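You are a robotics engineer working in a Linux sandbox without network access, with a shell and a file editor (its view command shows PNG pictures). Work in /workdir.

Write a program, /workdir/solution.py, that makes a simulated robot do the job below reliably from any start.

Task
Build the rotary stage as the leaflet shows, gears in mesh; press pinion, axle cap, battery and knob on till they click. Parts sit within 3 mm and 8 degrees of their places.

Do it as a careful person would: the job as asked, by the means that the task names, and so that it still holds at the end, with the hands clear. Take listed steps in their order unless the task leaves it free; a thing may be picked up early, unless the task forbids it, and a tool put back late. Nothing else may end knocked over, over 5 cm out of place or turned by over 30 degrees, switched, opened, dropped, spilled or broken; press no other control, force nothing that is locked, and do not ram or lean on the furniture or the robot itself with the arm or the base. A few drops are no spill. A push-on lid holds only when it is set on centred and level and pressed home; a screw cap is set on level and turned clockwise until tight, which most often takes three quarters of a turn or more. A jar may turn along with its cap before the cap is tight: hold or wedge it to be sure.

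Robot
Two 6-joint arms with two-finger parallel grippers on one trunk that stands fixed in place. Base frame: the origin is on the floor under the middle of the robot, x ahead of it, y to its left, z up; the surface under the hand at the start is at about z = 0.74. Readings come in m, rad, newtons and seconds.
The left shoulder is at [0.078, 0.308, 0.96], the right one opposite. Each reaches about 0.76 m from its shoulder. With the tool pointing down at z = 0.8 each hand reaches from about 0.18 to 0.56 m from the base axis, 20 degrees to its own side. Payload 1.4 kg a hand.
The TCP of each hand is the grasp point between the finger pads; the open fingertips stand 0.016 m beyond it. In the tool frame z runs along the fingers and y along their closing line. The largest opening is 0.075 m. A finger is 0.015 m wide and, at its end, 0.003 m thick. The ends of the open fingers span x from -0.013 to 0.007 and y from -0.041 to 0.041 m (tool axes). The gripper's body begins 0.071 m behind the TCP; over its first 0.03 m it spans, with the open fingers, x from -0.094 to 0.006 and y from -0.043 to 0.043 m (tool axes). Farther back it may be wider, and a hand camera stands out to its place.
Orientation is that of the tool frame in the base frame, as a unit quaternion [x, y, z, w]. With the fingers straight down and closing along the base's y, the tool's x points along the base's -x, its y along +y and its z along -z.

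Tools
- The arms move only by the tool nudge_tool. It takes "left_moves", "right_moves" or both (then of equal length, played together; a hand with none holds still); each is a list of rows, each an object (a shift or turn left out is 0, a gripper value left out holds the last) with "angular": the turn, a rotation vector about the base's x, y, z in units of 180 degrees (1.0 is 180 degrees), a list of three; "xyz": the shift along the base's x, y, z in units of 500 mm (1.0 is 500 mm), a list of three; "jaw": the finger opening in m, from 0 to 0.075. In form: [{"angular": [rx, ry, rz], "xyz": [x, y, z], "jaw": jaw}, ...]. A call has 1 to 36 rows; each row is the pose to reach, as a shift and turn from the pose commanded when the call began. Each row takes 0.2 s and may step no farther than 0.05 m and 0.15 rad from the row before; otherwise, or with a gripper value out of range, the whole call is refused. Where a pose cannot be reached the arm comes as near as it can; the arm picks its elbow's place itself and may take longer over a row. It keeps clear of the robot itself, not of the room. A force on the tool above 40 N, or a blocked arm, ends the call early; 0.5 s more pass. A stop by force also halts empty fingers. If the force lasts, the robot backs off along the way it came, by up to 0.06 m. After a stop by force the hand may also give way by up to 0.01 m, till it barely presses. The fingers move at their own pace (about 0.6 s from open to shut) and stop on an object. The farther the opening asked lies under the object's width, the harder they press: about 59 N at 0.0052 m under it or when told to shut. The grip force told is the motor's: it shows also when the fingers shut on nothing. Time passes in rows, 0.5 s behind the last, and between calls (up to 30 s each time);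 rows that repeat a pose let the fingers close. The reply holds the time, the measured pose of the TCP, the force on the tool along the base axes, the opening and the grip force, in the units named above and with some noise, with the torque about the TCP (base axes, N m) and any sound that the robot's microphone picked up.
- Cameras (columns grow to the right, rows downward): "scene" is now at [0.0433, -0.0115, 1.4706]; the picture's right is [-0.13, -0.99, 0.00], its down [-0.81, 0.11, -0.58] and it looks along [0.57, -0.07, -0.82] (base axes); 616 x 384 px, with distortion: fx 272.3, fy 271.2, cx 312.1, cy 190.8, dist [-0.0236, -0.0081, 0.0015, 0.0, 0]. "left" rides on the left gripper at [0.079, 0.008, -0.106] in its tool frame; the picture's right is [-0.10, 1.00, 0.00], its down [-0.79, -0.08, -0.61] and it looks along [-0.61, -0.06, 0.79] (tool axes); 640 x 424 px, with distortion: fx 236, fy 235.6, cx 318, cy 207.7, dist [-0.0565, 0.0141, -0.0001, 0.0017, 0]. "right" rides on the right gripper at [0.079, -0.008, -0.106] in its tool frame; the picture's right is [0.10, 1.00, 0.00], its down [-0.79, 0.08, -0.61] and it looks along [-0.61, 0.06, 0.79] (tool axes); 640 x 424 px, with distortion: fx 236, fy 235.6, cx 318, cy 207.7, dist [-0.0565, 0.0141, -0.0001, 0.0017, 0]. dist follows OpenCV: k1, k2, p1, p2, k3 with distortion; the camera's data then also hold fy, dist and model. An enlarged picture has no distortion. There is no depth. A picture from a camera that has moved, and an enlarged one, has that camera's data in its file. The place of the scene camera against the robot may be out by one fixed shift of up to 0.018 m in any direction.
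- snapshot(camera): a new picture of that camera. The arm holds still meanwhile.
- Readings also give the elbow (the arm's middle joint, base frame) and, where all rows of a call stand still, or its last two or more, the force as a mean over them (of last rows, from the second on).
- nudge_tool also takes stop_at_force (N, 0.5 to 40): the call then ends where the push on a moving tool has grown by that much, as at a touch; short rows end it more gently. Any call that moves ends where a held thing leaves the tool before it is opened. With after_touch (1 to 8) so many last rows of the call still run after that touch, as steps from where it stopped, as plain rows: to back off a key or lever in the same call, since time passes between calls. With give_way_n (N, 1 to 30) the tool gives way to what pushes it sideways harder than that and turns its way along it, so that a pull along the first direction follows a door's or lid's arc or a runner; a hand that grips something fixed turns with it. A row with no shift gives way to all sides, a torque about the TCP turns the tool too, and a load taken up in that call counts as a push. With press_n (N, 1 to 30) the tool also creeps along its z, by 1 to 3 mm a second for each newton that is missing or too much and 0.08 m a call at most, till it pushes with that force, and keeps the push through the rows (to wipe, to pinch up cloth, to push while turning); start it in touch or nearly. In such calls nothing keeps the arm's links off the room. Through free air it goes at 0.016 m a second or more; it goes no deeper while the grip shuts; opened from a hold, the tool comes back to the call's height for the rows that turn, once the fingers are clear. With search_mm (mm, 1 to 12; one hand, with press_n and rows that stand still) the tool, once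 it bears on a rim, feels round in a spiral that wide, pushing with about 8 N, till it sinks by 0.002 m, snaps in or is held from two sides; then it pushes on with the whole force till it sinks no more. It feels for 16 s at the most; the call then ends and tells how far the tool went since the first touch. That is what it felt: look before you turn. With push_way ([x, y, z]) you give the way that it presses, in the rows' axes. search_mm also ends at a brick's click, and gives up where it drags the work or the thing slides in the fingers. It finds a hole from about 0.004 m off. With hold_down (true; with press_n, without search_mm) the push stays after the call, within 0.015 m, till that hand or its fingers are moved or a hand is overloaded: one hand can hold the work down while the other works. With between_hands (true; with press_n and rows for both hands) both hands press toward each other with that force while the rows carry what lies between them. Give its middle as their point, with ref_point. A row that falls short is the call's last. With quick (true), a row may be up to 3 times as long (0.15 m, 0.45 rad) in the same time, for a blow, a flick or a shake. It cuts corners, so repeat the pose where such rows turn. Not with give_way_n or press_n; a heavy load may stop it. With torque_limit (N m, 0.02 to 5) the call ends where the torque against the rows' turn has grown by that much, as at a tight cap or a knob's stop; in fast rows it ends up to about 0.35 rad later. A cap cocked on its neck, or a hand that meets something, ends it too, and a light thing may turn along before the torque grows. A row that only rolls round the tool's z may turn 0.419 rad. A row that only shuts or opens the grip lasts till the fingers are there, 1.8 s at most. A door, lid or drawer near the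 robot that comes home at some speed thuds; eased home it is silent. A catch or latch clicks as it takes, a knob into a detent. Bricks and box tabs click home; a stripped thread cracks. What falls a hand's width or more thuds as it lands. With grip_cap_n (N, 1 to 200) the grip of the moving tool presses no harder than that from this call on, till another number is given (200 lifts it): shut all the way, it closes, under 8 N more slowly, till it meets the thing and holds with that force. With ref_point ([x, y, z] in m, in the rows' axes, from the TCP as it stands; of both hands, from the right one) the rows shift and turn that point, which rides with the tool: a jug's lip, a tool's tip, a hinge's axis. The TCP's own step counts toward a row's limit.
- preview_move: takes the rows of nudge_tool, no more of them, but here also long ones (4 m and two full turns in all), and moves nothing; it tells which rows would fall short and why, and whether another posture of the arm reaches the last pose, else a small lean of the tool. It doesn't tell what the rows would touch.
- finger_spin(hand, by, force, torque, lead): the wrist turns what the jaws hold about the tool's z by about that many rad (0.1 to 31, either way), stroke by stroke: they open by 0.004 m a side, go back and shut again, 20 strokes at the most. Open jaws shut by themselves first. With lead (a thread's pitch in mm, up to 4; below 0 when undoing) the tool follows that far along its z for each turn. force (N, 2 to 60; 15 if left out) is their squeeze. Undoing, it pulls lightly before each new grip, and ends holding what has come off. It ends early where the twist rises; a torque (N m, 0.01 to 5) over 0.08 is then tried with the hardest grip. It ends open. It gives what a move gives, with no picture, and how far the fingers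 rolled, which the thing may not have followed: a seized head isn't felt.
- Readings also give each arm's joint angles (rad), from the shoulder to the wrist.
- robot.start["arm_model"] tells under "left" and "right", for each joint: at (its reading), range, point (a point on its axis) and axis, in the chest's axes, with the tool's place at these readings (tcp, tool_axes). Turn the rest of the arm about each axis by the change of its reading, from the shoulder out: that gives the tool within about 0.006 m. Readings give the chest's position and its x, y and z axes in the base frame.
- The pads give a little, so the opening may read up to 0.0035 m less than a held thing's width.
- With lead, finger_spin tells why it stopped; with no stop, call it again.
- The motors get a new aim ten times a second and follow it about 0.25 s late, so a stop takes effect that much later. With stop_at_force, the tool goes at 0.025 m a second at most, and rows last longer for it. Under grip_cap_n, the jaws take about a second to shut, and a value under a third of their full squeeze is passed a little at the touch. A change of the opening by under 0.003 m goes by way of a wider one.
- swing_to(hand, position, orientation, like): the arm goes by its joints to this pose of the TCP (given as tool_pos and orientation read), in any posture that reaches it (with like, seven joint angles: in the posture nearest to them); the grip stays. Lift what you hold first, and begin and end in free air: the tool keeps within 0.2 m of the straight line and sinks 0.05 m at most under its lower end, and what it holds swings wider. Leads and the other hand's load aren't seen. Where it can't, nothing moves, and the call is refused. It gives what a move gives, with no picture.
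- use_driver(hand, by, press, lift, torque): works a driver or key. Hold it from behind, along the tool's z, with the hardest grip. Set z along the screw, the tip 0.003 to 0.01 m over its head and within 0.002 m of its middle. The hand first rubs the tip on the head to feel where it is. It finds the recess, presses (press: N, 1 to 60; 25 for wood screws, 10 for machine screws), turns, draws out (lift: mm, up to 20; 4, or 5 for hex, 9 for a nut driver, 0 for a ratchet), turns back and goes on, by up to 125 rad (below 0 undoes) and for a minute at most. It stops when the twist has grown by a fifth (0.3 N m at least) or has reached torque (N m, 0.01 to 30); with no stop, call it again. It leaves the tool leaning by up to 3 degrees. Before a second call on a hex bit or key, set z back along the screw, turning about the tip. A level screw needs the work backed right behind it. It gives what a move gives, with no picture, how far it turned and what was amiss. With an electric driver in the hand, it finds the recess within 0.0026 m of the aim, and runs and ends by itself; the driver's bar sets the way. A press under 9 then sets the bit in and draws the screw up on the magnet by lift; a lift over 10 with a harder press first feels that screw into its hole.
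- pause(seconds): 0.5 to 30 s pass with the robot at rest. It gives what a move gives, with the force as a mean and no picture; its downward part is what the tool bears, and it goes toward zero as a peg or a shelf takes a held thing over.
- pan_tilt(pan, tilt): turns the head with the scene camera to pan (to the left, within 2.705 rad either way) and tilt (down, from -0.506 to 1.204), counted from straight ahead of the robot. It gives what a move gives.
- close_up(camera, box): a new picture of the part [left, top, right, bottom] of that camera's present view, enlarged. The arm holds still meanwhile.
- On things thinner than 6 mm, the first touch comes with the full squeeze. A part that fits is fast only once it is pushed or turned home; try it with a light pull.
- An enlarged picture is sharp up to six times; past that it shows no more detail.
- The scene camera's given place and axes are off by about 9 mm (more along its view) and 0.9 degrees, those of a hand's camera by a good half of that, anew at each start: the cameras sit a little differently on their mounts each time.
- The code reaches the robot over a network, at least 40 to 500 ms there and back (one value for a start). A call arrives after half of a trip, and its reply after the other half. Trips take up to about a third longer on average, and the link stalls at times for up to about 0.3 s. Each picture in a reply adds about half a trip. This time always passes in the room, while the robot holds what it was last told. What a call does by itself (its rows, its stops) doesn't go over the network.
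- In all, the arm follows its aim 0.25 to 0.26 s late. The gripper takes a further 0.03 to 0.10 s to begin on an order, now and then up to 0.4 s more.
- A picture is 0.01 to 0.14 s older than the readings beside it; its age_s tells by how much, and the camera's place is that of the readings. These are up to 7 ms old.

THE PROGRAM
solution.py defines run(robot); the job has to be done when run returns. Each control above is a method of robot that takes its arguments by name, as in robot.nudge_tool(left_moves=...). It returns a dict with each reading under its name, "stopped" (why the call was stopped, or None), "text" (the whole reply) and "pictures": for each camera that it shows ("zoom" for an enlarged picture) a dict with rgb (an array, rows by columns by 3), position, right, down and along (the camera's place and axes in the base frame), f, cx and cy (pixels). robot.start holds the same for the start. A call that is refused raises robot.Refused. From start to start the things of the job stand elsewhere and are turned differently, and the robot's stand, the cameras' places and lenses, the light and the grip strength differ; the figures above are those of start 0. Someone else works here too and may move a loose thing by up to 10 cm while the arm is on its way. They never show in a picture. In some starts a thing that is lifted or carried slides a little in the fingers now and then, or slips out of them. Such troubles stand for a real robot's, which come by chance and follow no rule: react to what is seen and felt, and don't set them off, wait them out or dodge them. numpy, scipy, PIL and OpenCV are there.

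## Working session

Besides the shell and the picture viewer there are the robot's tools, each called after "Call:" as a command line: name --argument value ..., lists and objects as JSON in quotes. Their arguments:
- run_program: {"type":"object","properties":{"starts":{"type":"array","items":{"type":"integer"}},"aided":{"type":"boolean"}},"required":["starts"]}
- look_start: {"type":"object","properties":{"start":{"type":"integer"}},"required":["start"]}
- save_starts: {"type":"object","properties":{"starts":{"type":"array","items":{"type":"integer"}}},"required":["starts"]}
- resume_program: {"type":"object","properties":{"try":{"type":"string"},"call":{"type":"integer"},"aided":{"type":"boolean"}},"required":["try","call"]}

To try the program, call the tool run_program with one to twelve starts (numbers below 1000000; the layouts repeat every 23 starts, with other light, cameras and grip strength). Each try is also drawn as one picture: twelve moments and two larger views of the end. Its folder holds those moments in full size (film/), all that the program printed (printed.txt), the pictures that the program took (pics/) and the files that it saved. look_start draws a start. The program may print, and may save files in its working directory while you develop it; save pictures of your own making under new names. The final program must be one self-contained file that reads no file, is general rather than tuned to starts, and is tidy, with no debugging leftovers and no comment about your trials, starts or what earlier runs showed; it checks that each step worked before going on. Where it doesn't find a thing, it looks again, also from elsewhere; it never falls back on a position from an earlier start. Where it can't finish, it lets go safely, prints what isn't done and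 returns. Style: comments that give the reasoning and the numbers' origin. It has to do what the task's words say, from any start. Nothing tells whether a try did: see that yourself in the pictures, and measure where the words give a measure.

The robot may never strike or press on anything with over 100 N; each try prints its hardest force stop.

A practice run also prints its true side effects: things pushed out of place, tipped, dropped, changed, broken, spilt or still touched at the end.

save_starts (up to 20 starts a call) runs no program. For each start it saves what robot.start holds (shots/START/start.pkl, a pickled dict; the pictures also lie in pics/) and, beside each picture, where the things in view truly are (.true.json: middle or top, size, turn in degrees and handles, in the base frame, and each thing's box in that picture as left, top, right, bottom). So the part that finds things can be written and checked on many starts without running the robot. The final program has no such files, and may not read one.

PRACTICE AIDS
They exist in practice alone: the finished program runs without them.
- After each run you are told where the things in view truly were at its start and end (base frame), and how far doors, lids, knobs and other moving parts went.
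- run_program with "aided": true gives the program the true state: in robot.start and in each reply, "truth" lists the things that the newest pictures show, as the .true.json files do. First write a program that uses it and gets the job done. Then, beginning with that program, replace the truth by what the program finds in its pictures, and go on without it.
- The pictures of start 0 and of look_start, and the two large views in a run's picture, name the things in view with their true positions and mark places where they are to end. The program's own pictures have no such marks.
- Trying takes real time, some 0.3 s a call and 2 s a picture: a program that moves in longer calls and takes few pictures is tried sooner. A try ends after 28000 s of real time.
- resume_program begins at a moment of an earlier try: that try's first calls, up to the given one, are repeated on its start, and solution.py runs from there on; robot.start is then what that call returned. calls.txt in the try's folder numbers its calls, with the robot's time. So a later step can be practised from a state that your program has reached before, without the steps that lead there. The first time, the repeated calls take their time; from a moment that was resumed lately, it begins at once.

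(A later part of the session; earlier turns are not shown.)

```bash
cd /workdir; cat src/a_geometry.py src/b_models.py
```

```text
import itertools
import math

import cv2
import numpy as np
from scipy.spatial import ConvexHull
from scipy.spatial.transform import Rotation

# Lengths are in mm and angles in degrees, except where they go to or come from the robot.
# A pose is a 4 x 4 matrix that takes a body's own coordinates to those of its parent frame.

UP = np.array([0.0, 0.0, 1.0])


def pose(shift=(0, 0, 0), turn=None):
    result = np.eye(4)
    result[:3, 3] = shift
    if turn is not None:
        result[:3, :3] = turn
    return result


def spin(vector):
    """The turn that a rotation vector (degrees) stands for."""
    return cv2.Rodrigues(np.radians(np.asarray(vector, float)))[0]


def spin_of(turn):
    return np.degrees(Rotation.from_matrix(turn[:3, :3]).as_rotvec())


def upright(x, y, z, yaw=0.0):
    return pose((x, y, z), spin((0, 0, yaw)))


def raised(frame, by):
    return pose(UP * by) @ frame


def inverse(frame):
    return pose(-frame[:3, :3].T @ frame[:3, 3], frame[:3, :3].T)


def carry(frame, points):
    return np.asarray(points, float) @ frame[:3, :3].T + frame[:3, 3]


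def turned(frame, vector, pivot):
    """The frame after a turn about a point of its parent frame."""
    turn = spin(vector)
    return pose(pivot - turn @ pivot, turn) @ frame


def unit(vectors):
    vectors = np.asarray(vectors, float)
    return vectors / np.maximum(np.linalg.norm(vectors, axis=-1, keepdims=True), 1e-9)


def heading(vector):
    return math.degrees(math.atan2(vector[1], vector[0]))


def toward(angle):
    return np.array([math.cos(math.radians(angle)), math.sin(math.radians(angle)), 0.0])


def wrap(angle, period=360.0):
    return (angle + period / 2) % period - period / 2


def lean(frame):
    """By how many degrees a body's z axis is off its parent's."""
    return math.degrees(math.acos(np.clip(frame[2, 2], -1, 1)))


def levelling(axis, goal=UP):
    """The shortest turn that lays axis on goal."""
    cross = np.cross(axis, goal)
    return unit(cross) * math.degrees(math.atan2(np.linalg.norm(cross), np.dot(axis, goal)))


def circle(radius, at=(0, 0), corners=48, phase=0.0):
    angles = math.radians(phase) + np.arange(corners) * 2 * np.pi / corners
    return np.asarray(at, float) + radius * np.c_[np.cos(angles), np.sin(angles)]


def oblong(length, width, at=(0, 0), rounding=0.0):
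    signs = ((1, 1), (-1, 1), (-1, -1), (1, -1))
    arcs = [circle(rounding, (sx * (length / 2 - rounding), sy * (width / 2 - rounding)), 16, 90 * k)
            [:5 if rounding else 1] for k, (sx, sy) in enumerate(signs)]
    return np.vstack(arcs) + at


def toothed(teeth, flank):
    """A gear's outline with a tooth on the x axis; flank lists (radius, half thickness), root to tip."""
    side = np.array([(math.sqrt(r * r - h * h), h) for r, h in flank])
    tooth = np.vstack([side * (1, -1), side[::-1]])
    return np.vstack([tooth @ spin((0, 0, 360 * k / teeth))[:2, :2].T for k in range(teeth)])


# An edge is sought as a fall in one mix of red, green and blue from inside a face to outside it.
BRIGHT, DARK, EITHER, UNSEEN = "bright", "dark", "either", None
MIXES = {BRIGHT: (.33, .34, .33), DARK: (-.33, -.34, -.33), EITHER: (.33, .34, .33),
         "red": (.8, -.4, -.4), "orange": (.7, -.1, -.6), "yellow": (.45, .35, -.8),
         "green": (-.6, .9, -.3), "blue": (-.65, -.1, .75)}
MIX_NAMES = list(MIXES)
MIX_WEIGHTS = np.array([MIXES[name] for name in MIX_NAMES], np.float32)


class Solid:
    """An outline with holes, drawn upward from z0 to z1.

    rim, foot, side and crease tell how the edges show: those of the top, the bottom and the wall against
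    what lies behind, and that of an end against its own wall. A hole shows only its nearer edge, as
    bore tells; without a bore it is a window, with edges like those outside.
    """

    def __init__(self, outline, z0, z1, holes=(), fillet=0.0, foot_fillet=0.0,
                 rim=BRIGHT, crease=BRIGHT, foot=UNSEEN, side=UNSEEN, bore=BRIGHT):
        self.z0, self.z1, self.fillet, self.foot_fillet = z0, z1, fillet, foot_fillet
        self.shows = dict(rim=rim, crease=crease, foot=foot, side=side, bore=bore)
        loops = [outline] + [hole[::-1] for hole in holes]
        self.count = len(outline)
        self.start = np.vstack(loops)
        self.run = np.vstack([np.roll(loop, -1, 0) - loop for loop in loops])
        self.normal = unit(np.c_[self.run[:, 1], -self.run[:, 0]])
        self.corners = np.array([(*xy, z) for z in (z0, z1) for xy in outline])
        self.middle = outline.mean(0)
        self.radius = np.linalg.norm(outline - self.middle, axis=1).max()

    def edges(self, eye, step):
        """Rows of (point, direction along the edge, direction out of the face, mix) as seen from eye."""
        lengths = np.linalg.norm(self.run, axis=1)
        ends = np.cumsum(lengths)
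        marks = np.arange(step / 2, ends[-1], step)
        k = np.searchsorted(ends, marks)
        flat = self.start[k] + self.run[k] * (1 - (ends[k] - marks) / lengths[k])[:, None]
        zeros = np.zeros(len(k))
        along, out = np.c_[unit(self.run[k]), zeros], np.c_[self.normal[k], zeros]
        faces = np.einsum("ij,ij->i", eye[:2] - self.start, self.normal) > 0
        outer, facing = (k < self.count) | (not self.shows["bore"]), faces[k]

        rows = []
        for contour, z, fillet, way in (("rim", self.z1, self.fillet, 1), ("foot", self.z0, self.foot_fillet, -1)):
            # A rounded edge shows where the line of sight grazes it.
            sharp = np.c_[flat, zeros + z]
            core = sharp - fillet * (out + way * UP)
            normal = unit(np.cross(along, core - eye))
            grazed = core + fillet * normal * np.sign(np.einsum("ij,ij->i", normal, out + way * UP))[:, None]
            if (eye[2] - z) * way > 0:
                kinds = [(contour, grazed, out, outer & ~facing), ("crease", sharp, out, outer & facing),
                         ("bore", sharp, out, ~outer)]
            else:
                kinds = [(contour, grazed, way * UP + 0 * out, outer & facing)]
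            rows += [np.c_[points, along, outward, zeros + MIX_NAMES.index(self.shows[kind])][chosen]
                     for kind, points, outward, chosen in kinds if self.shows[kind]]
        if self.shows["side"]:
            heights = np.arange(self.z0 + self.foot_fillet + step / 2, self.z1 - self.fillet, step)
            for i in np.flatnonzero(faces[:self.count] != np.roll(faces[:self.count], 1)):
                outward = unit(self.normal[i] + self.normal[(i - 1) % self.count])
                rows += [[[*self.start[i], z, *UP, *outward, 0, MIX_NAMES.index(self.shows["side"])]] for z in heights]
        return np.vstack(rows) if rows else np.zeros((0, 10))

    def covers(self, flat):
        """Which points of the plane lie within the outline and in no hole."""
        rise = flat[:, 1:] - self.start[:, 1]
        crossed = (rise >= 0) != (rise >= self.run[:, 1])
        where = self.start[:, 0] + rise * self.run[:, 0] / np.where(self.run[:, 1] == 0, 1, self.run[:, 1])
        return (crossed & (where > flat[:, :1])).sum(1) % 2 == 1

    def hides(self, points, eye):
        """Which points this solid hides from eye. The first 0.4 mm don't count: edges lie on solids."""
        rays = eye - points
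        rise = np.where(np.abs(rays[:, 2]) < 1e-6, 1e-6, rays[:, 2])
        low, high = (self.z0 - points[:, 2]) / rise, (self.z1 - 0.4 * self.fillet - points[:, 2]) / rise
        enter = np.maximum(np.minimum(low, high), (0.4 + self.fillet + self.foot_fillet) / np.linalg.norm(rays, axis=1))
        leave = np.minimum(np.maximum(low, high), 1)
        a, d = points[:, :2] + enter[:, None] * rays[:, :2], (leave - enter)[:, None] * rays[:, :2]
        nearest = np.clip(np.einsum("ij,ij->i", self.middle - a, d) / (np.einsum("ij,ij->i", d, d) + 1e-9), 0, 1)
        hidden = (enter < leave) & (np.linalg.norm(a + nearest[:, None] * d - self.middle, axis=1) < self.radius)
        if hidden.any():
            a, d = a[hidden], d[hidden]
            gx, gy = self.start[:, 0] - a[:, :1], self.start[:, 1] - a[:, 1:]
            skew = d[:, :1] * self.run[:, 1] - d[:, 1:] * self.run[:, 0] + 1e-12
            on_ray, on_edge = (gx * self.run[:, 1] - gy * self.run[:, 0]) / skew, (gx * d[:, 1:] - gy * d[:, :1]) / skew
            hidden[hidden] = ((on_ray > 0) & (on_ray < 1) & (on_edge >= 0) & (on_edge < 1)).any(1) | self.covers(a)
        return hidden

    def distance(self, points):
        """How far points are from this solid; 0 within it."""
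        gap = points[:, None, :2] - self.start
        share = np.clip(np.einsum("ijk,jk->ij", gap, self.run) / np.einsum("jk,jk->j", self.run, self.run), 0, 1)
        aside = np.linalg.norm(gap - share[..., None] * self.run, axis=2).min(1) * ~self.covers(points[:, :2])
        return np.hypot(aside, np.maximum(0, np.maximum(points[:, 2] - self.z1, self.z0 - points[:, 2])))


class Hull:
    """A convex piece of any shape. It hides what lies within margin of it; only its contour shows."""

    def __init__(self, corners, shows=UNSEEN, margin=0.0):
        self.hull, self.shows, self.margin = ConvexHull(corners), shows, margin

    def edges(self, eye, step):
        hull, rows = self.hull, [np.zeros((0, 10))]
        faces = hull.equations[:, :3] @ eye + hull.equations[:, 3] > 0
        for i, k in zip(*np.nonzero(faces[:, None] & ~faces[hull.neighbors] & bool(self.shows))):
            a, b = hull.points[np.delete(hull.simplices[i], k)]
            marks = np.arange(step / 2, np.linalg.norm(b - a), step)[:, None]
            rest = np.r_[unit(b - a), unit(a - hull.points.mean(0)), MIX_NAMES.index(self.shows)]
            rows.append(np.c_[a + marks * unit(b - a), rest + 0 * marks])
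        return np.vstack(rows)

    def hides(self, points, eye):
        normals, offsets = self.hull.equations[:, :3], self.hull.equations[:, 3] - self.margin
        height, slope = points @ normals.T + offsets, (eye - points) @ normals.T + 1e-9
        crossing = -height / slope
        enter = np.maximum(np.where(slope < 0, crossing, 0).max(1), 0)
        leave = np.minimum(np.where(slope > 0, crossing, 1).min(1), 1)
        return (leave - enter) * np.linalg.norm(eye - points, axis=1) > 0.5


# ---------------------------------------------------------------- the kit and the gripper

# All sizes were measured on the kit. The base's frame lies on the middle of the plate's top, with x to
# the right and y away as the leaflet draws it. A part's frame lies on the middle of its foot.

TABLE = -12.0  # the plate is 10 mm thick and stands on 2 mm feet
SPINDLE, AXLE, DIAL = (0.0, 0.0), (46.94, 27.1), (79.0, -79.0)
MOTOR, BATTERY = (62.53, -2.21), (-28.0, -74.0)
SOCKETS = [tuple(70 * toward(angle)[:2]) for angle in (85, 200, 312)]


def cradle(at, length, width, gap, height, wall=2.88):
    """Two brackets that leave a gap for the fingers in the middle of each long side."""
    x, y = length / 2, width / 2
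    bracket = np.array([(gap / 2, y), (gap / 2, y - wall), (x - wall, y - wall), (x - wall, wall - y),
                        (gap / 2, wall - y), (gap / 2, -y), (x, -y), (x, y)])
    return [Solid(bracket * sign + at, 0, height) for sign in (1, -1)]


def pin(radius, at, z0, z1):
    return Solid(circle(radius, at), z0, z1, fillet=0.5, rim=EITHER, crease=UNSEEN, side=DARK)


BASE = [Solid(oblong(200, 200, rounding=4), -10, 0, fillet=3.5, foot_fillet=3.5, crease=UNSEEN, foot=BRIGHT),
        *[Solid(circle(13.42, at), 0, 10, [circle(10.42, at)]) for at in SOCKETS],
        *cradle(MOTOR, 42.8, 32.8, 16.35, 11), *cradle(BATTERY, 81.9, 27.9, 32.3, 9),
        pin(5, SPINDLE, 0, 35.8), pin(3, AXLE, 23.8, 41.2), pin(3, DIAL, 6, 16.2),
        Solid(circle(6.87, AXLE), 0, 23.8, rim=EITHER, side=DARK),
        Solid(circle(8, DIAL, 6, 30), 0, 6, rim=DARK, crease=EITHER, side=DARK, foot=DARK),
        *[Solid(circle(3.3, at), 0, 1.5, rim=DARK, crease=UNSEEN, foot=DARK)
          for at in ((87, 87), (-87, 87), (-87, -87))]]


def dyed(colour, **others):
    return {"rim": colour, "foot": colour, "side": colour, **others}


def gear(teeth, root, tip, colour, holes=()):
    flank = [(root + share * (tip - root), half) for share, half in ((0, 2.05), (.5, 1.88), (.78, 1.3), (1, .53))]
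    return Solid(toothed(teeth, flank), 0, 9.5, holes, **dyed(colour))


SHAPES = {
    "bush": [Solid(circle(9), 0, 24, [circle(5.5)], 0.3, 0.3, **dyed("yellow", crease=EITHER, bore=EITHER))],
    "motor": [Solid(oblong(36, 26, rounding=0.5), 0, 22, (), 0.3, 1.8, **dyed(EITHER, crease=EITHER)),
              Solid(circle(5.8), 22, 24.1, **dyed("yellow", crease=UNSEEN)),
              Solid(circle(2.45), 24.1, 32.7, fillet=0.7, rim=EITHER, crease=UNSEEN, side=EITHER)],
    "pinion": [gear(10, 11.58, 17.4, "red"), Solid(circle(7.27), 9.5, 17.6, fillet=0.5, rim=EITHER)],
    "idler": [gear(12, 14.6, 20.4, "yellow", [circle(3.4)])],
    "cap": [Solid(circle(8), 0, 11.7, fillet=1.3, foot_fillet=0.5, **dyed("green", crease=UNSEEN))],
    "gear": [gear(24, 32.47, 38.4, "blue"), Solid(circle(15.93), 9.5, 23.4, [circle(8.5)], rim=EITHER)],
    "post": [Solid(circle(10), 0, 42.8, (), 1.7, 1.7, **dyed(DARK, crease=UNSEEN)),
             Solid(circle(5.5), 42.8, 47.5, rim=UNSEEN, crease=UNSEEN)],  # its ball mirrors the room
    "battery": [Solid(oblong(75, 20.8), 0, 23.6, **dyed(DARK, crease=EITHER))],
    "knob": [Solid(circle(10.25), 0, 11, **dyed("orange", rim=UNSEEN, crease=UNSEEN)),
             Solid(circle(9.8), 11, 17, fillet=1.5, **dyed("orange", crease=UNSEEN, foot=UNSEEN))],
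    "platter": [Solid(circle(85, corners=96), 0, 7.9, [oblong(27.9, 34.2, (x, 0), 4) for x in (31, -31)],
                      rim=DARK, foot=DARK, bore=UNSEEN),
                *[Solid(oblong(9.4, 1.8, (77.9, 0)) @ spin(UP * angle)[:2, :2], 7.9, 8) for angle in range(0, 360, 30)]],
}


UPRIGHT, ACROSS, ON_SIDE, ON_END, INVERTED = (0, 0, 0), (0, 0, 90), (90, 0, 0), (0, 90, 0), (180, 0, 0)


def patch(length, width, z):
    """Points all over an oblong about the z axis."""
    return np.array(list(itertools.product(np.linspace(-length, length, 25) / 2, np.linspace(-width, width, 11) / 2, [z])))


class Kind:
    """What there is to know about one kind of part.

    paint: the colour by which it is sought; the grey motor is sought by its brass collar.
    period: the turn after which it looks the same (0 if it is round).
    grips: (the turn that takes the y axis to the pads' closing line, the width between the pads).
    holds: (the fingertips' height over its foot, how far they reach past its axis when leaning most).
    entry: how far above its seat it first meets its counterpart.
    topples: the turns to the other postures in which it can rest, but for those as good as upright.
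    mark: where a label or a bore tells one face from the opposite one.
    press: where a fingertip can drag it without tipping it, as (radius, height).
    """

    def __init__(self, name, paint, period, grips, holds, entry, topples=(), mark=None, press=None, clicks=False):
        self.name, self.paint, self.period, self.grips, self.holds = name, paint, period, grips, holds
        self.entry, self.mark, self.press, self.clicks, self.solids = entry, mark, press, clicks, SHAPES[name]
        self.painted = {"motor": self.solids[1:2], "platter": self.solids[:1]}.get(name, self.solids)
        self.corners = np.vstack([solid.corners for solid in self.solids])
        self.height = max(solid.z1 for solid in self.solids)
        self.middle = UP * self.solids[0].z1 / 2
        self.size = max(self.solids[0].radius, self.height / 2)
        self.rests = [pose(turn=spin(turn)) @ pose(-self.middle) for turn in [UPRIGHT, *topples]]
        self.rests = [pose(-UP * carry(rest, self.corners)[:, 2].min()) @ rest for rest in self.rests]

    def yaws(self, rest, step):
        """The turns, some step apart, in which a posture looks different."""
        period = self.period if abs(rest[2, 2]) > 0.9 else 360
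        return np.arange(0, period, min(step, period / 6)) if period else [0]


KINDS = {kind.name: kind for kind in (
    Kind("bush", "yellow", 0, [(UPRIGHT, 18)], [(9, 0), (13, 0)], 35.8, [ON_END]),
    Kind("motor", "yellow", 180, [(UPRIGHT, 26), (ACROSS, 36)], [(14, 7)], 11, [ON_SIDE, ON_END], press=(9.5, 22)),
    Kind("pinion", "red", 36, [(ACROSS, 34.8)], [(2, 2), (4, 2)], 9, [ON_END, INVERTED], press=(0, 17.6), clicks=True),
    Kind("idler", "yellow", 30, [(UPRIGHT, 40.8)], [(2, 2), (4, 2)], 17.4, [ON_END], press=(9, 9.5)),
    Kind("cap", "green", 0, [(UPRIGHT, 16)], [(3, 0)], 7.2, [ON_END, INVERTED], patch(9, 9, 0), (0, 11.7), clicks=True),
    Kind("gear", "blue", 15, [(UPRIGHT, 32)], [(13, 0)], 11.8, press=(25, 9.5)),
    Kind("post", DARK, 0, [(UPRIGHT, 20)], [(18, 0), (24, 0), (29, 0)], 10, [ON_END]),
    Kind("battery", DARK, 180, [(UPRIGHT, 21), (ON_SIDE, 23.6)], [(13, 7)], 9, [ON_SIDE, ON_END, INVERTED],
         patch(40, 13, 23.6), (0, 23.6), clicks=True),
    Kind("knob", "orange", 0, [(UPRIGHT, 21)], [(4, 0)], 10.2, [ON_END, INVERTED], patch(9, 9, 0), (0, 17), clicks=True),
    Kind("platter", DARK, 180, [(ACROSS, 34.2)], [(0.5, 7), (2.5, -1)], 8.4, press=(0, 7.9)))}

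# The leaflet's steps in their order, each part with its seat. The gears' turns are the leaflet's, in
# which they mesh.
STEPS = [("bush", upright(*SPINDLE, 0)), ("motor", upright(*MOTOR, 0)), ("pinion", upright(*MOTOR, 24, 7.2)),
         ("idler", upright(*AXLE, 23.8, 15)), ("cap", upright(*AXLE, 34)), ("gear", upright(*SPINDLE, 24)),
         *[("post", upright(*at, 0)) for at in SOCKETS],
         ("battery", upright(*BATTERY, 0)), ("knob", upright(*DIAL, 6)), ("platter", upright(*SPINDLE, 48))]
BLOCK = 20.0  # the height of the wooden block on which the platter is laid out


class Part:
    def __init__(self, kind, frame):
        self.kind, self.frame, self.seated = kind, frame, False

    @property
    def middle(self):
        return carry(self.frame, self.kind.middle)

    @property
    def top(self):
        return carry(self.frame, self.kind.corners)[:, 2].max()


# A finger's cross-sections at its tip, knee and root; y counts from the face of the pad.
FINGER = np.array([[(3.4, 0, 15.8), (4, 2.6, 15.8), (-6.5, 1.9, 15.8), (-6.5, 0, 15.8)],
                   [(10.1, 0, -11.3), (4.6, 6.9, -11.3), (-28.8, 6, -11.9), (-28.8, 0, -11.9)],
                   [(6, 0, -58), (5.3, 24.7, -58), (-60, 28, -50), (-60, 0, -46)]])


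def fingers(opening, shows=UNSEEN, margin=0.0):
    """Both fingers in the tool's frame, each as two wedges."""
    return [Hull((np.vstack(FINGER[k:k + 2]) + (0, opening / 2, 0)) * (1, side, 1), shows, margin)
            for side in (1, -1) for k in (0, 1)]


# Fingers, gripper, camera and wrist, generously, as they hide things from the head.
ARM_END = [*fingers(34, margin=4), Hull(np.array(list(itertools.product((-105, 20), (-60, 60), (-230, -55))), float)),
           Hull(np.array(list(itertools.product((0, 105), (-30, 30), (-135, -80))), float))]
```

```bash
cd /workdir; cat src/c_vision.py src/e_plan.py
```

```text
# ---------------------------------------------------------------- fitting shapes to pictures

class View:
    """An enlarged picture, which is a plain pinhole picture."""

    def __init__(self, picture):
        self.rgb = picture["rgb"].astype(np.float32)
        self.size = np.array(self.rgb.shape[1::-1])
        self.f, self.centre = picture["f"], np.array([picture["cx"], picture["cy"]])
        self.camera = camera_pose(picture)
        self.blind, self.height_doubt = [], 2.5  # what rides with the camera; how sure its height is (mm)

    def pixels(self, points):
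        return self.centre + self.f * points[..., :2] / np.maximum(points[..., 2:], 1.0)

    def rays(self, pixels):
        flat = (np.asarray(pixels, float) - self.centre) / self.f
        return np.concatenate([flat, np.ones(flat.shape[:-1] + (1,))], -1)

    def holds(self, pixels, border):
        return np.all((pixels >= border) & (pixels <= self.size - 1 - border), -1)

    def colours(self, pixels, blur=0.0):
        image = cv2.GaussianBlur(self.rgb, (0, 0), blur) if blur > 0.4 else self.rgb
        pixels = pixels.astype(np.float32)
        return cv2.remap(image, pixels[..., 0], pixels[..., 1], cv2.INTER_LINEAR, borderMode=cv2.BORDER_REPLICATE)


def camera_pose(picture):
    left, _, right = np.linalg.svd(np.array([picture["right"], picture["down"], picture["along"]]).T)
    return pose(1000 * np.array(picture["position"]), left @ right)


def hidden(points, others):
    """Which points (camera frame) lie behind one of the others, given as (solids, pose) pairs."""
    result = np.zeros(len(points), bool)
    for solids, frame in others:
        back = inverse(frame)
        local = carry(back, points)
        for solid in solids:
            result |= solid.hides(local, back[:3, 3])
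    return result


class Edges:
    """The points of a body's edges that a view should show, with their normals in the picture."""

    def __init__(self, view, solids, frame, others=(), step=2.0, border=4):
        rows = np.vstack([solid.edges(inverse(frame)[:3, 3], step) for solid in solids])
        points = carry(frame, rows[:, :3])
        pixels = view.pixels(points)
        along = view.pixels(points + 0.1 * rows[:, 3:6] @ frame[:3, :3].T) - pixels
        out = view.pixels(points + 0.1 * rows[:, 6:9] @ frame[:3, :3].T) - pixels
        normals = unit(along[:, ::-1] * (1, -1))
        normals *= np.where(np.einsum("ij,ij->i", normals, out) < 0, -1, 1)[:, None]
        # An edge seen nearly end on has no clear direction in the picture.
        keep = (points[:, 2] > 20) & view.holds(pixels, border)
        keep &= np.linalg.norm(along, axis=1) * points[:, 2] / view.f > 0.025
        keep[keep] = ~hidden(points[keep], [(solids, frame), *others])
        self.view, self.keep, self.points, self.depths = view, keep, rows[keep, :3], points[keep, 2]
        self.pixels, self.normals, self.mix = pixels[keep], normals[keep], rows[keep, 9].astype(int)

    def falls(self, pixels, blur):
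        """How much each edge's mix falls across it at these pixels (edges x places x 2)."""
        across = self.normals[:, None] * max(1.0, blur)
        change = self.view.colours(pixels - across, blur) - self.view.colours(pixels + across, blur)
        fall = np.einsum("ijk,ik->ij", change, MIX_WEIGHTS[self.mix])
        return np.where((self.mix == MIX_NAMES.index(EITHER))[:, None], np.abs(fall), fall)

    def seek(self, reach):
        """Finds the best edge within reach (pixels) of each point: its offset, and its worth from 0 to 1."""
        stride = max(0.5, reach / 10)
        offsets = np.arange(-math.ceil(reach / stride) - 1, math.ceil(reach / stride) + 2) * stride
        fall = self.falls(self.pixels[:, None] + offsets[:, None] * self.normals[:, None], max(0.8, stride))
        mid = fall[:, 1:-1]
        peaks = (mid >= fall[:, :-2]) & (mid > fall[:, 2:]) & (mid > FAINTEST)
        merit = peaks * np.sqrt(np.clip(mid, 0, 60)) * np.exp(-0.5 * (offsets[1:-1] / (0.6 * reach)) ** 2)
        row, best = np.arange(len(fall)), merit.argmax(1) + 1
        before, top, after = fall[row, best - 1], fall[row, best], fall[row, best + 1]
        offset = offsets[best] + stride * np.clip(0.5 * (after - before) / np.maximum(2 * top - before - after, 1e-3), -1, 1)
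        return offset, (merit.max(1) > 0) * np.clip(top / CLEAR, 0, 1)


FAINTEST, CLEAR = 2.5, 14.0  # grey levels across an edge: just above the grain, and beyond doubt


def doubt(shift, turn, axes=np.eye(3)):
    """The weights of a prior pose from its spreads (mm, degrees), each one number or three along axes."""
    weights = np.zeros((6, 6))
    weights[:3, :3] = axes @ np.diag(np.ones(3) / np.square(turn)) @ axes.T
    weights[3:, 3:] = axes @ np.diag(np.ones(3) / np.square(shift)) @ axes.T
    return weights


class Fit:
    """The pose in the camera's frame at which a body's edges lie on those of one or more views.

    The prior pose counts with the weights given, for turns about pivot. Each round seeks edges within
    a smaller reach (mm across the line of sight). Afterward, share tells how much of the outline
    was found where it should be, found how many mm of edge that is, and spread how sure the pose is.
    """

    def __init__(self, views, solids, prior, weights, pivot, reaches, others=(), begin=None, step=1.5):
        self.frame = prior if begin is None else begin
        self.share, self.found, self.spread = 0.0, 0.0, np.linalg.inv(weights)
        for reach in reaches:
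            marks = [self.gather(view, solids, others, step * max(1.0, reach / 2), reach) for view in views]
            marks = np.vstack(marks)
            if len(marks) < 6:
                self.share = self.found = 0.0
                return
            for narrow in (1.0, 0.7, 0.5, 0.35, 0.35):
                miss = self.improve(marks, prior, weights, pivot, narrow)
            good = (marks[:, 6] > 0.25) & (np.abs(miss) < np.maximum(0.3 * marks[:, 8], 2 * marks[:, 7]))
            self.share, self.found = good.mean(), good.sum() * step * max(1.0, reach / 2)
            self.marks, self.good = marks, good

    def gather(self, view, solids, others, step, reach):
        """Rows of (point, normal, place of the edge found, worth, noise, reach), as tangents of angles."""
        edges = Edges(view, solids, self.frame, others, step)
        if not len(edges.points):
            return np.zeros((0, 9))
        pixels = max(2.0, reach * view.f / np.median(edges.depths))
        offset, worth = edges.seek(pixels)
        place = np.einsum("ij,ij->i", edges.normals, edges.pixels - view.centre) + offset
        # Neighbouring points share their errors, so noise is per 4 mm of edge: 0.3 pixels and 0.06 mm.
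        noise = np.hypot(np.hypot(0.3, 0.04 * pixels) / view.f, 0.06 / edges.depths)
        return np.c_[edges.points, edges.normals, place / view.f, worth, noise * max(1.0, 4 / step) ** 0.5,
                     np.full(len(place), pixels / view.f)]

    def improve(self, marks, prior, weights, pivot, narrow):
        """One Gauss-Newton step, with Tukey's weights against edges of other things."""
        points, normals = carry(self.frame, marks[:, :3]), marks[:, 3:5]
        centre = carry(self.frame @ inverse(prior), pivot)
        place = np.einsum("ij,ij->i", normals, points[:, :2] / points[:, 2:])
        miss = marks[:, 5] - place
        slope = np.c_[normals, -place] / points[:, 2:]
        jacobian = np.c_[np.radians(np.cross(points - centre, slope)), slope]
        limit = np.maximum(1.5 * narrow * marks[:, 8], 2 * marks[:, 7])
        weight = marks[:, 6] * np.clip(1 - (miss / limit) ** 2, 0, 1) ** 2 / marks[:, 7] ** 2
        off = np.r_[spin_of(self.frame[:3, :3] @ prior[:3, :3].T), centre - pivot]
        self.spread = np.linalg.inv(jacobian.T @ (weight[:, None] * jacobian) + weights)
        change = self.spread @ (jacobian.T @ (weight * miss) - weights @ off)
        self.frame = pose(change[3:]) @ turned(self.frame, change[:3], centre)
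        return miss


def sweep(view, solids, frames, reach, others=(), step=3.0, keep=1):
    """Slides each of the trial poses over the picture by up to reach (mm) and gives the best matches."""
    results = []
    for frame in frames:
        edges = Edges(view, solids, frame, others, step)
        if len(edges.points) < 6:
            continue
        depth = np.median(edges.depths)
        stride = max(1.0, reach * view.f / depth / 12)
        grid = np.arange(-12, 13) * stride
        shifts = np.stack(np.meshgrid(grid, grid), -1).reshape(-1, 2)
        score = np.tanh(edges.falls(edges.pixels[:, None] + shifts, 0.7 * stride) / (1.5 * CLEAR)).mean(0)
        best = score.argmax()
        middle = edges.pixels.mean(0)
        ray, moved = view.rays(middle), view.rays(middle + shifts[best])
        results.append((score[best], pose(depth * (moved - ray)) @ frame))
    return sorted(results, key=lambda result: -result[0])[:keep]


# ---------------------------------------------------------------- choosing hand and grip

# The stretch of table that belongs to this job, in the base's frame: the table ends before it, the
# leaflet stands behind it, and other work lies to both sides.
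NEAR, FAR = np.array([-560, -235]), np.array([560, 275])

TILTS = (-20, -10, 0, 10, 20, 27, 33, 38, 42, 46, 50, 53, 56)
PICK_ROOM, RELEASE_ROOM = 14, 6  # how much wider than the part the fingers stand (mm)

# A cost of 1 stands for a posture that is a little awkward. A new grip or a drag is worth a few of those.
DETOUR, DRAG, IMPOSSIBLE = 2.0, 3.5, 1e3


def gripper_points(opening):
    """Points on the outside of fingers, body and camera in the tool's frame, some 5 mm apart below."""
    rings = np.vstack([np.linspace(FINGER[0], FINGER[1], 7), np.linspace(FINGER[1], FINGER[2], 7)[1:]])
    skin = np.vstack([np.linspace(rings[:, k], rings[:, k + 1], count, endpoint=False).reshape(-1, 3)
                      for k, count in enumerate((2, 5, 2))] + [rings[:, 3]]) + (0, opening / 2, 0)
    body = [(x, y, z) for y in np.linspace(-50, 50, 9) for x, z in
            [(8, -104), (8, -83), *[(x, -62) for x in np.linspace(-94, 8, 8)]]]
    case = np.array([(62, -119), (96, -93), (110, -111), (76, -137)])  # 42 x 42 x 23 mm, behind the lens
    camera = [(x, y, z) for y in (-21, -7, 7, 21) for k in range(3) for x, z in np.linspace(case[k], case[k + 1], 4)]
    stalk = np.linspace((8, 0, -102), (62, 0, -102), 6)
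    return np.vstack([skin, skin * (1, -1, 1), body, camera, stalk])


class Relief:
    """The heights of the things on a 1 mm grid, grown sideways by each of the margins."""

    MARGINS, CORNER, SIZE = (1, 2, 4, 6, 9), np.array([-750, -550]), np.array([1500, 950])

    def __init__(self, things):
        # The leaflet's easel leans back from a line 250 mm behind the middle of the base.
        x, y = np.meshgrid(*(start + np.arange(count) for start, count in zip(self.CORNER, self.SIZE)))
        heights = np.maximum(TABLE, np.where(np.abs(x) < 250, 1.5 * (y - 250), TABLE)).astype(np.float32)
        blocks = []
        for solids, frame in things:
            for solid in solids:
                corners = carry(frame, solid.corners)
                outline = corners[:solid.count] if lean(frame) < 3 else corners[ConvexHull(corners[:, :2]).vertices]
                blocks.append((corners[:, 2].max(), np.round(outline[:, :2] - self.CORNER).astype(np.int32)))
        for top, outline in sorted(blocks, key=lambda block: block[0]):
            cv2.fillPoly(heights, [outline], float(top))
        self.grown = [cv2.dilate(heights, cv2.getStructuringElement(cv2.MORPH_ELLIPSE, (2 * margin + 1,) * 2)).ravel()
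                      for margin in self.MARGINS]

    def cells(self, points):
        cells = np.clip(np.round(points[..., :2] - self.CORNER).astype(int), 0, self.SIZE - 1)
        return cells[..., 1] * self.SIZE[0] + cells[..., 0]

    def bare(self, outline):
        """Whether the table is bare within an outline and for 9 mm around it."""
        rim = np.linspace(outline, np.roll(outline, 1, 0), 8).reshape(-1, outline.shape[1])
        points = np.linspace(rim.mean(0), rim, 4)
        return self.grown[-1][self.cells(points)].max() <= TABLE and points[..., 1].min() > NEAR[1] + 25

    def clearance(self, tools, opening):
        """The least gap (mm) at each tool pose. Fingertips may come right down on what is below them."""
        local = gripper_points(opening)
        points = (local @ tools[:, :3, :3].transpose(0, 2, 1) + tools[:, None, :3, 3]).astype(np.float32)
        cells, ease = self.cells(points), np.where(local[:, 2] > -5, 30, 1)
        gaps = [np.minimum(margin, (points[..., 2] - grown[cells] + 0.5) * ease)
                for margin, grown in zip(self.MARGINS, self.grown)]
        return np.max(gaps, 0).min(1)


def upright_grip(tilt, low, past):
    """The tool's pose in a part's frame with the lowest corner of the fingertips at height low.

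    The part's axis runs through the middle of upright pads, and ever nearer to that corner the more
    they lean, so that the pads bear on it as far down as they can. On flat sides the whole
    overlap bears, so there leaning pads had better reach on past the axis.
    """
    turn = tool_turn(0, tilt)
    ahead = past * max(0, tilt) / max(TILTS) - math.copysign(5 - abs(tilt) / 12, tilt)
    return pose((ahead, 0, low) - turn @ FINGER[0, 0 if tilt >= 0 else 3], turn)


class Move:
    """One hand taking a part to a goal. grip is the tool's pose in the part's frame; a drag has no width."""

    def __init__(self, cost, hand=None, grip=None, width=0, goal=None):
        self.cost, self.hand, self.grip, self.width, self.goal = cost, hand, grip, width, goal


class Stop:
    """A pose for a part, with the cost of each grip there and the cost of the way on to the seat."""

    def __init__(self, frame, costs, onward):
        self.frame, self.costs, self.onward = frame, costs, onward
        self.least = costs.min(2)  # a grip's twins are all one to the part


class Planner:
    """Finds the easiest way to its seat for one part, with either hand, among the things given."""

    def __init__(self, hands, part, things, failed):
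        self.hands, self.kind, self.frame, self.failed = hands, part.kind, part.frame, failed
        self.relief, self.toppled, kind = Relief(things), lean(part.frame) > 45, part.kind
        grips = [(pose(turn=spin(turn)) @ upright_grip(tilt, *hold), width, 0.1 * rank)
                 for turn, width in kind.grips if turn != ON_SIDE for tilt in TILTS for rank, hold in enumerate(kind.holds)]
        self.for_seat = len(grips)
        if self.toppled:
            # The hand can lean from -40 to 53 degrees over the table, which just turns a part by a quarter.
            grips += [(pose(kind.middle, spin(turn) @ tool_turn(0, tilt + quarter)) @ pose((1.5, 0, 2 - TIP[2])), width, 0.3)
                      for turn, width in kind.grips for tilt in (0, 20, 38, 50, 53) for quarter in range(0, 360, 90)]
        self.twins = np.array([upright(0, 0, 0, yaw) for yaw in range(0, 360, kind.period or 10)])
        grips, self.widths, self.dislike = (np.array(column) for column in zip(*grips))
        self.grips = self.twins @ grips[:, None]

    def effort(self, hand, tools, openings):
        """How awkward each tool pose is, from the arm's posture and the room around the hand."""
        # Nearly upright fingers bear best on a part and give the camera its best view.
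        down = -tools[..., 2, 2]
        cost = np.where(down < 0.5, IMPOSSIBLE, (np.degrees(np.arccos(np.clip(down, -1, 1))) / 55) ** 2)
        for rise, least_bend in ((0, 13), (35, 8)):
            # A nearly straight elbow has little reach to spare, and turns small errors into large ones.
            angles = hand.angles_for(raised(tools, rise))
            bend, slack = angles[..., 2], np.delete(np.minimum(angles - LOWEST, HIGHEST - angles), 2, -1).min(-1)
            cost += np.where((bend < least_bend) | (bend > 150) | (slack < 3), IMPOSSIBLE,
                             (np.maximum(0, 45 - bend) / 17) ** 3 / 2 + (np.maximum(0, 14 - slack) / 8) ** 2 / 2)
        for opening in np.unique(openings):
            chosen = (cost < IMPOSSIBLE) & (openings == opening)
            if chosen.any():
                gap = self.relief.clearance(tools[chosen], opening)
                cost[chosen] += np.where(gap < 1, IMPOSSIBLE, ((9 - gap) / 4) ** 2)
        for tool in (tool for other, tool in self.failed if other is hand):
            # Where a hand has failed, it had better come in turned by 25 degrees or more.
            near = np.linalg.norm(tools[..., :2, 3] - tool[:2, 3], axis=-1) < 45
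            cost += 2 * near * np.exp(-np.square(tools[..., :3, :3] - tool[:3, :3]).sum((-1, -2)) / 0.25)
        return cost

    def stop(self, frame, room=PICK_ROOM, onward=IMPOSSIBLE):
        tools = frame @ self.grips
        extra = self.dislike[:, None] + (tools[..., 2, 1] / 0.2) ** 2  # the pads should close on the level
        return Stop(frame, np.array([self.effort(hand, tools, self.widths[:, None] + room) + extra for hand in self.hands]), onward)

    def best(self, start, stops):
        """The move from start to one of the stops that costs least with all that follows it."""
        total = np.array([start.least + stop.least + stop.onward for stop in stops])
        index, side, grip = np.unravel_index(total.argmin(), total.shape)
        first, second = start.costs[side, grip].argmin(), stops[index].costs[side, grip].argmin()
        goal = stops[index].frame @ self.twins[second] @ inverse(self.twins[first])
        return Move(total.min(), self.hands[side], self.grips[grip, first], self.widths[grip], goal)

    def halts(self):
        """Poses on bare table near the base in which the part can be gripped anew."""
        shoulders, kind, spots = np.array([hand.shoulder[:2, 3] for hand in self.hands]), self.kind, []
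        for spot in sorted(itertools.product(range(-225, 226, 15), range(-180, 166, 15)),
                           key=lambda spot: np.linalg.norm(shoulders - spot, axis=1).max()):
            if all(math.dist(spot, other) > 55 for other in spots) and self.relief.bare(circle(kind.size + 14, spot, 12)):
                spots.append(spot)
        rests = kind.rests if self.toppled else kind.rests[:1]
        return [upright(*spot, TABLE, yaw) @ rest for spot in spots[:6 if self.toppled else 16] for rest in rests
                for yaw in (kind.yaws(rest, 30) if kind.period == 180 or 45 < lean(rest) < 135 else [0])]

    def drags(self, hand, stops):
        """Yields the ways in which shut fingertips can draw the part over the table toward a shoulder.

        Rolled on its side, the hand reaches 35 mm farther. The platter must stay on its block.
        """
        (radius, height), outward = self.kind.press, heading(self.frame[:3, 3] - hand.shoulder[:3, 3])
        point, tips = self.frame[:3, 3] + height * UP - radius * toward(outward), np.vstack([FINGER[0], FINGER[0] * (1, -1, 1)])
        turns = [tool_turn(outward + yaw, tilt, roll) for yaw in (0, 25, -25) for tilt in (35, 42, 48, 54)
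                 for roll in (0, 90, -90, 105, -105)]
        tools = np.array([pose(point - turn @ tips.mean(0) - UP * ((tips - tips.mean(0)) @ turn[2]).min(), turn) for turn in turns])
        outline, shut = carry(self.frame, self.kind.corners[:self.kind.solids[0].count]), np.zeros(1)
        for way in (0, 25, -25, 50, -50, 70, -70):
            costs = self.effort(hand, tools, shut)
            for length in range(20, 41 if self.kind.name == "platter" else 261, 20):
                shift = pose(-length * toward(outward + way))
                costs = np.maximum(costs, self.effort(hand, shift @ tools, shut))
                if costs.min() >= IMPOSSIBLE or not self.relief.bare(carry(shift, outline)):
                    break
                onward = self.best(self.stop(shift @ self.frame), stops).cost
                yield Move(DRAG + costs.min() + length / 80 + onward, hand,
                           inverse(self.frame) @ tools[costs.argmin()], 0, shift @ self.frame)

    def first_move(self, seat):
        """The move to the seat or, where that is awkward, one after which the rest is easier."""
        start, stops = self.stop(self.frame), [self.stop(seat, RELEASE_ROOM, 0)]
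        stops[0].least[:, self.for_seat:] = IMPOSSIBLE
        move, placing = self.best(start, stops), stops[0].least.min()
        if move.cost > start.least.min() + placing + DETOUR or move.cost > placing + DRAG:
            stops += [self.stop(halt) for halt in self.halts()]
            for _ in range(3 if self.toppled else 1):
                for stop in stops[1:]:
                    stop.onward = self.best(stop, stops).cost + DETOUR
            move = self.best(start, stops)
        if move.cost > placing + DRAG and self.kind.press and lean(self.frame) < 3:
            move = min([move, *(drag for hand in self.hands for drag in self.drags(hand, stops))], key=lambda move: move.cost)
        return move
```

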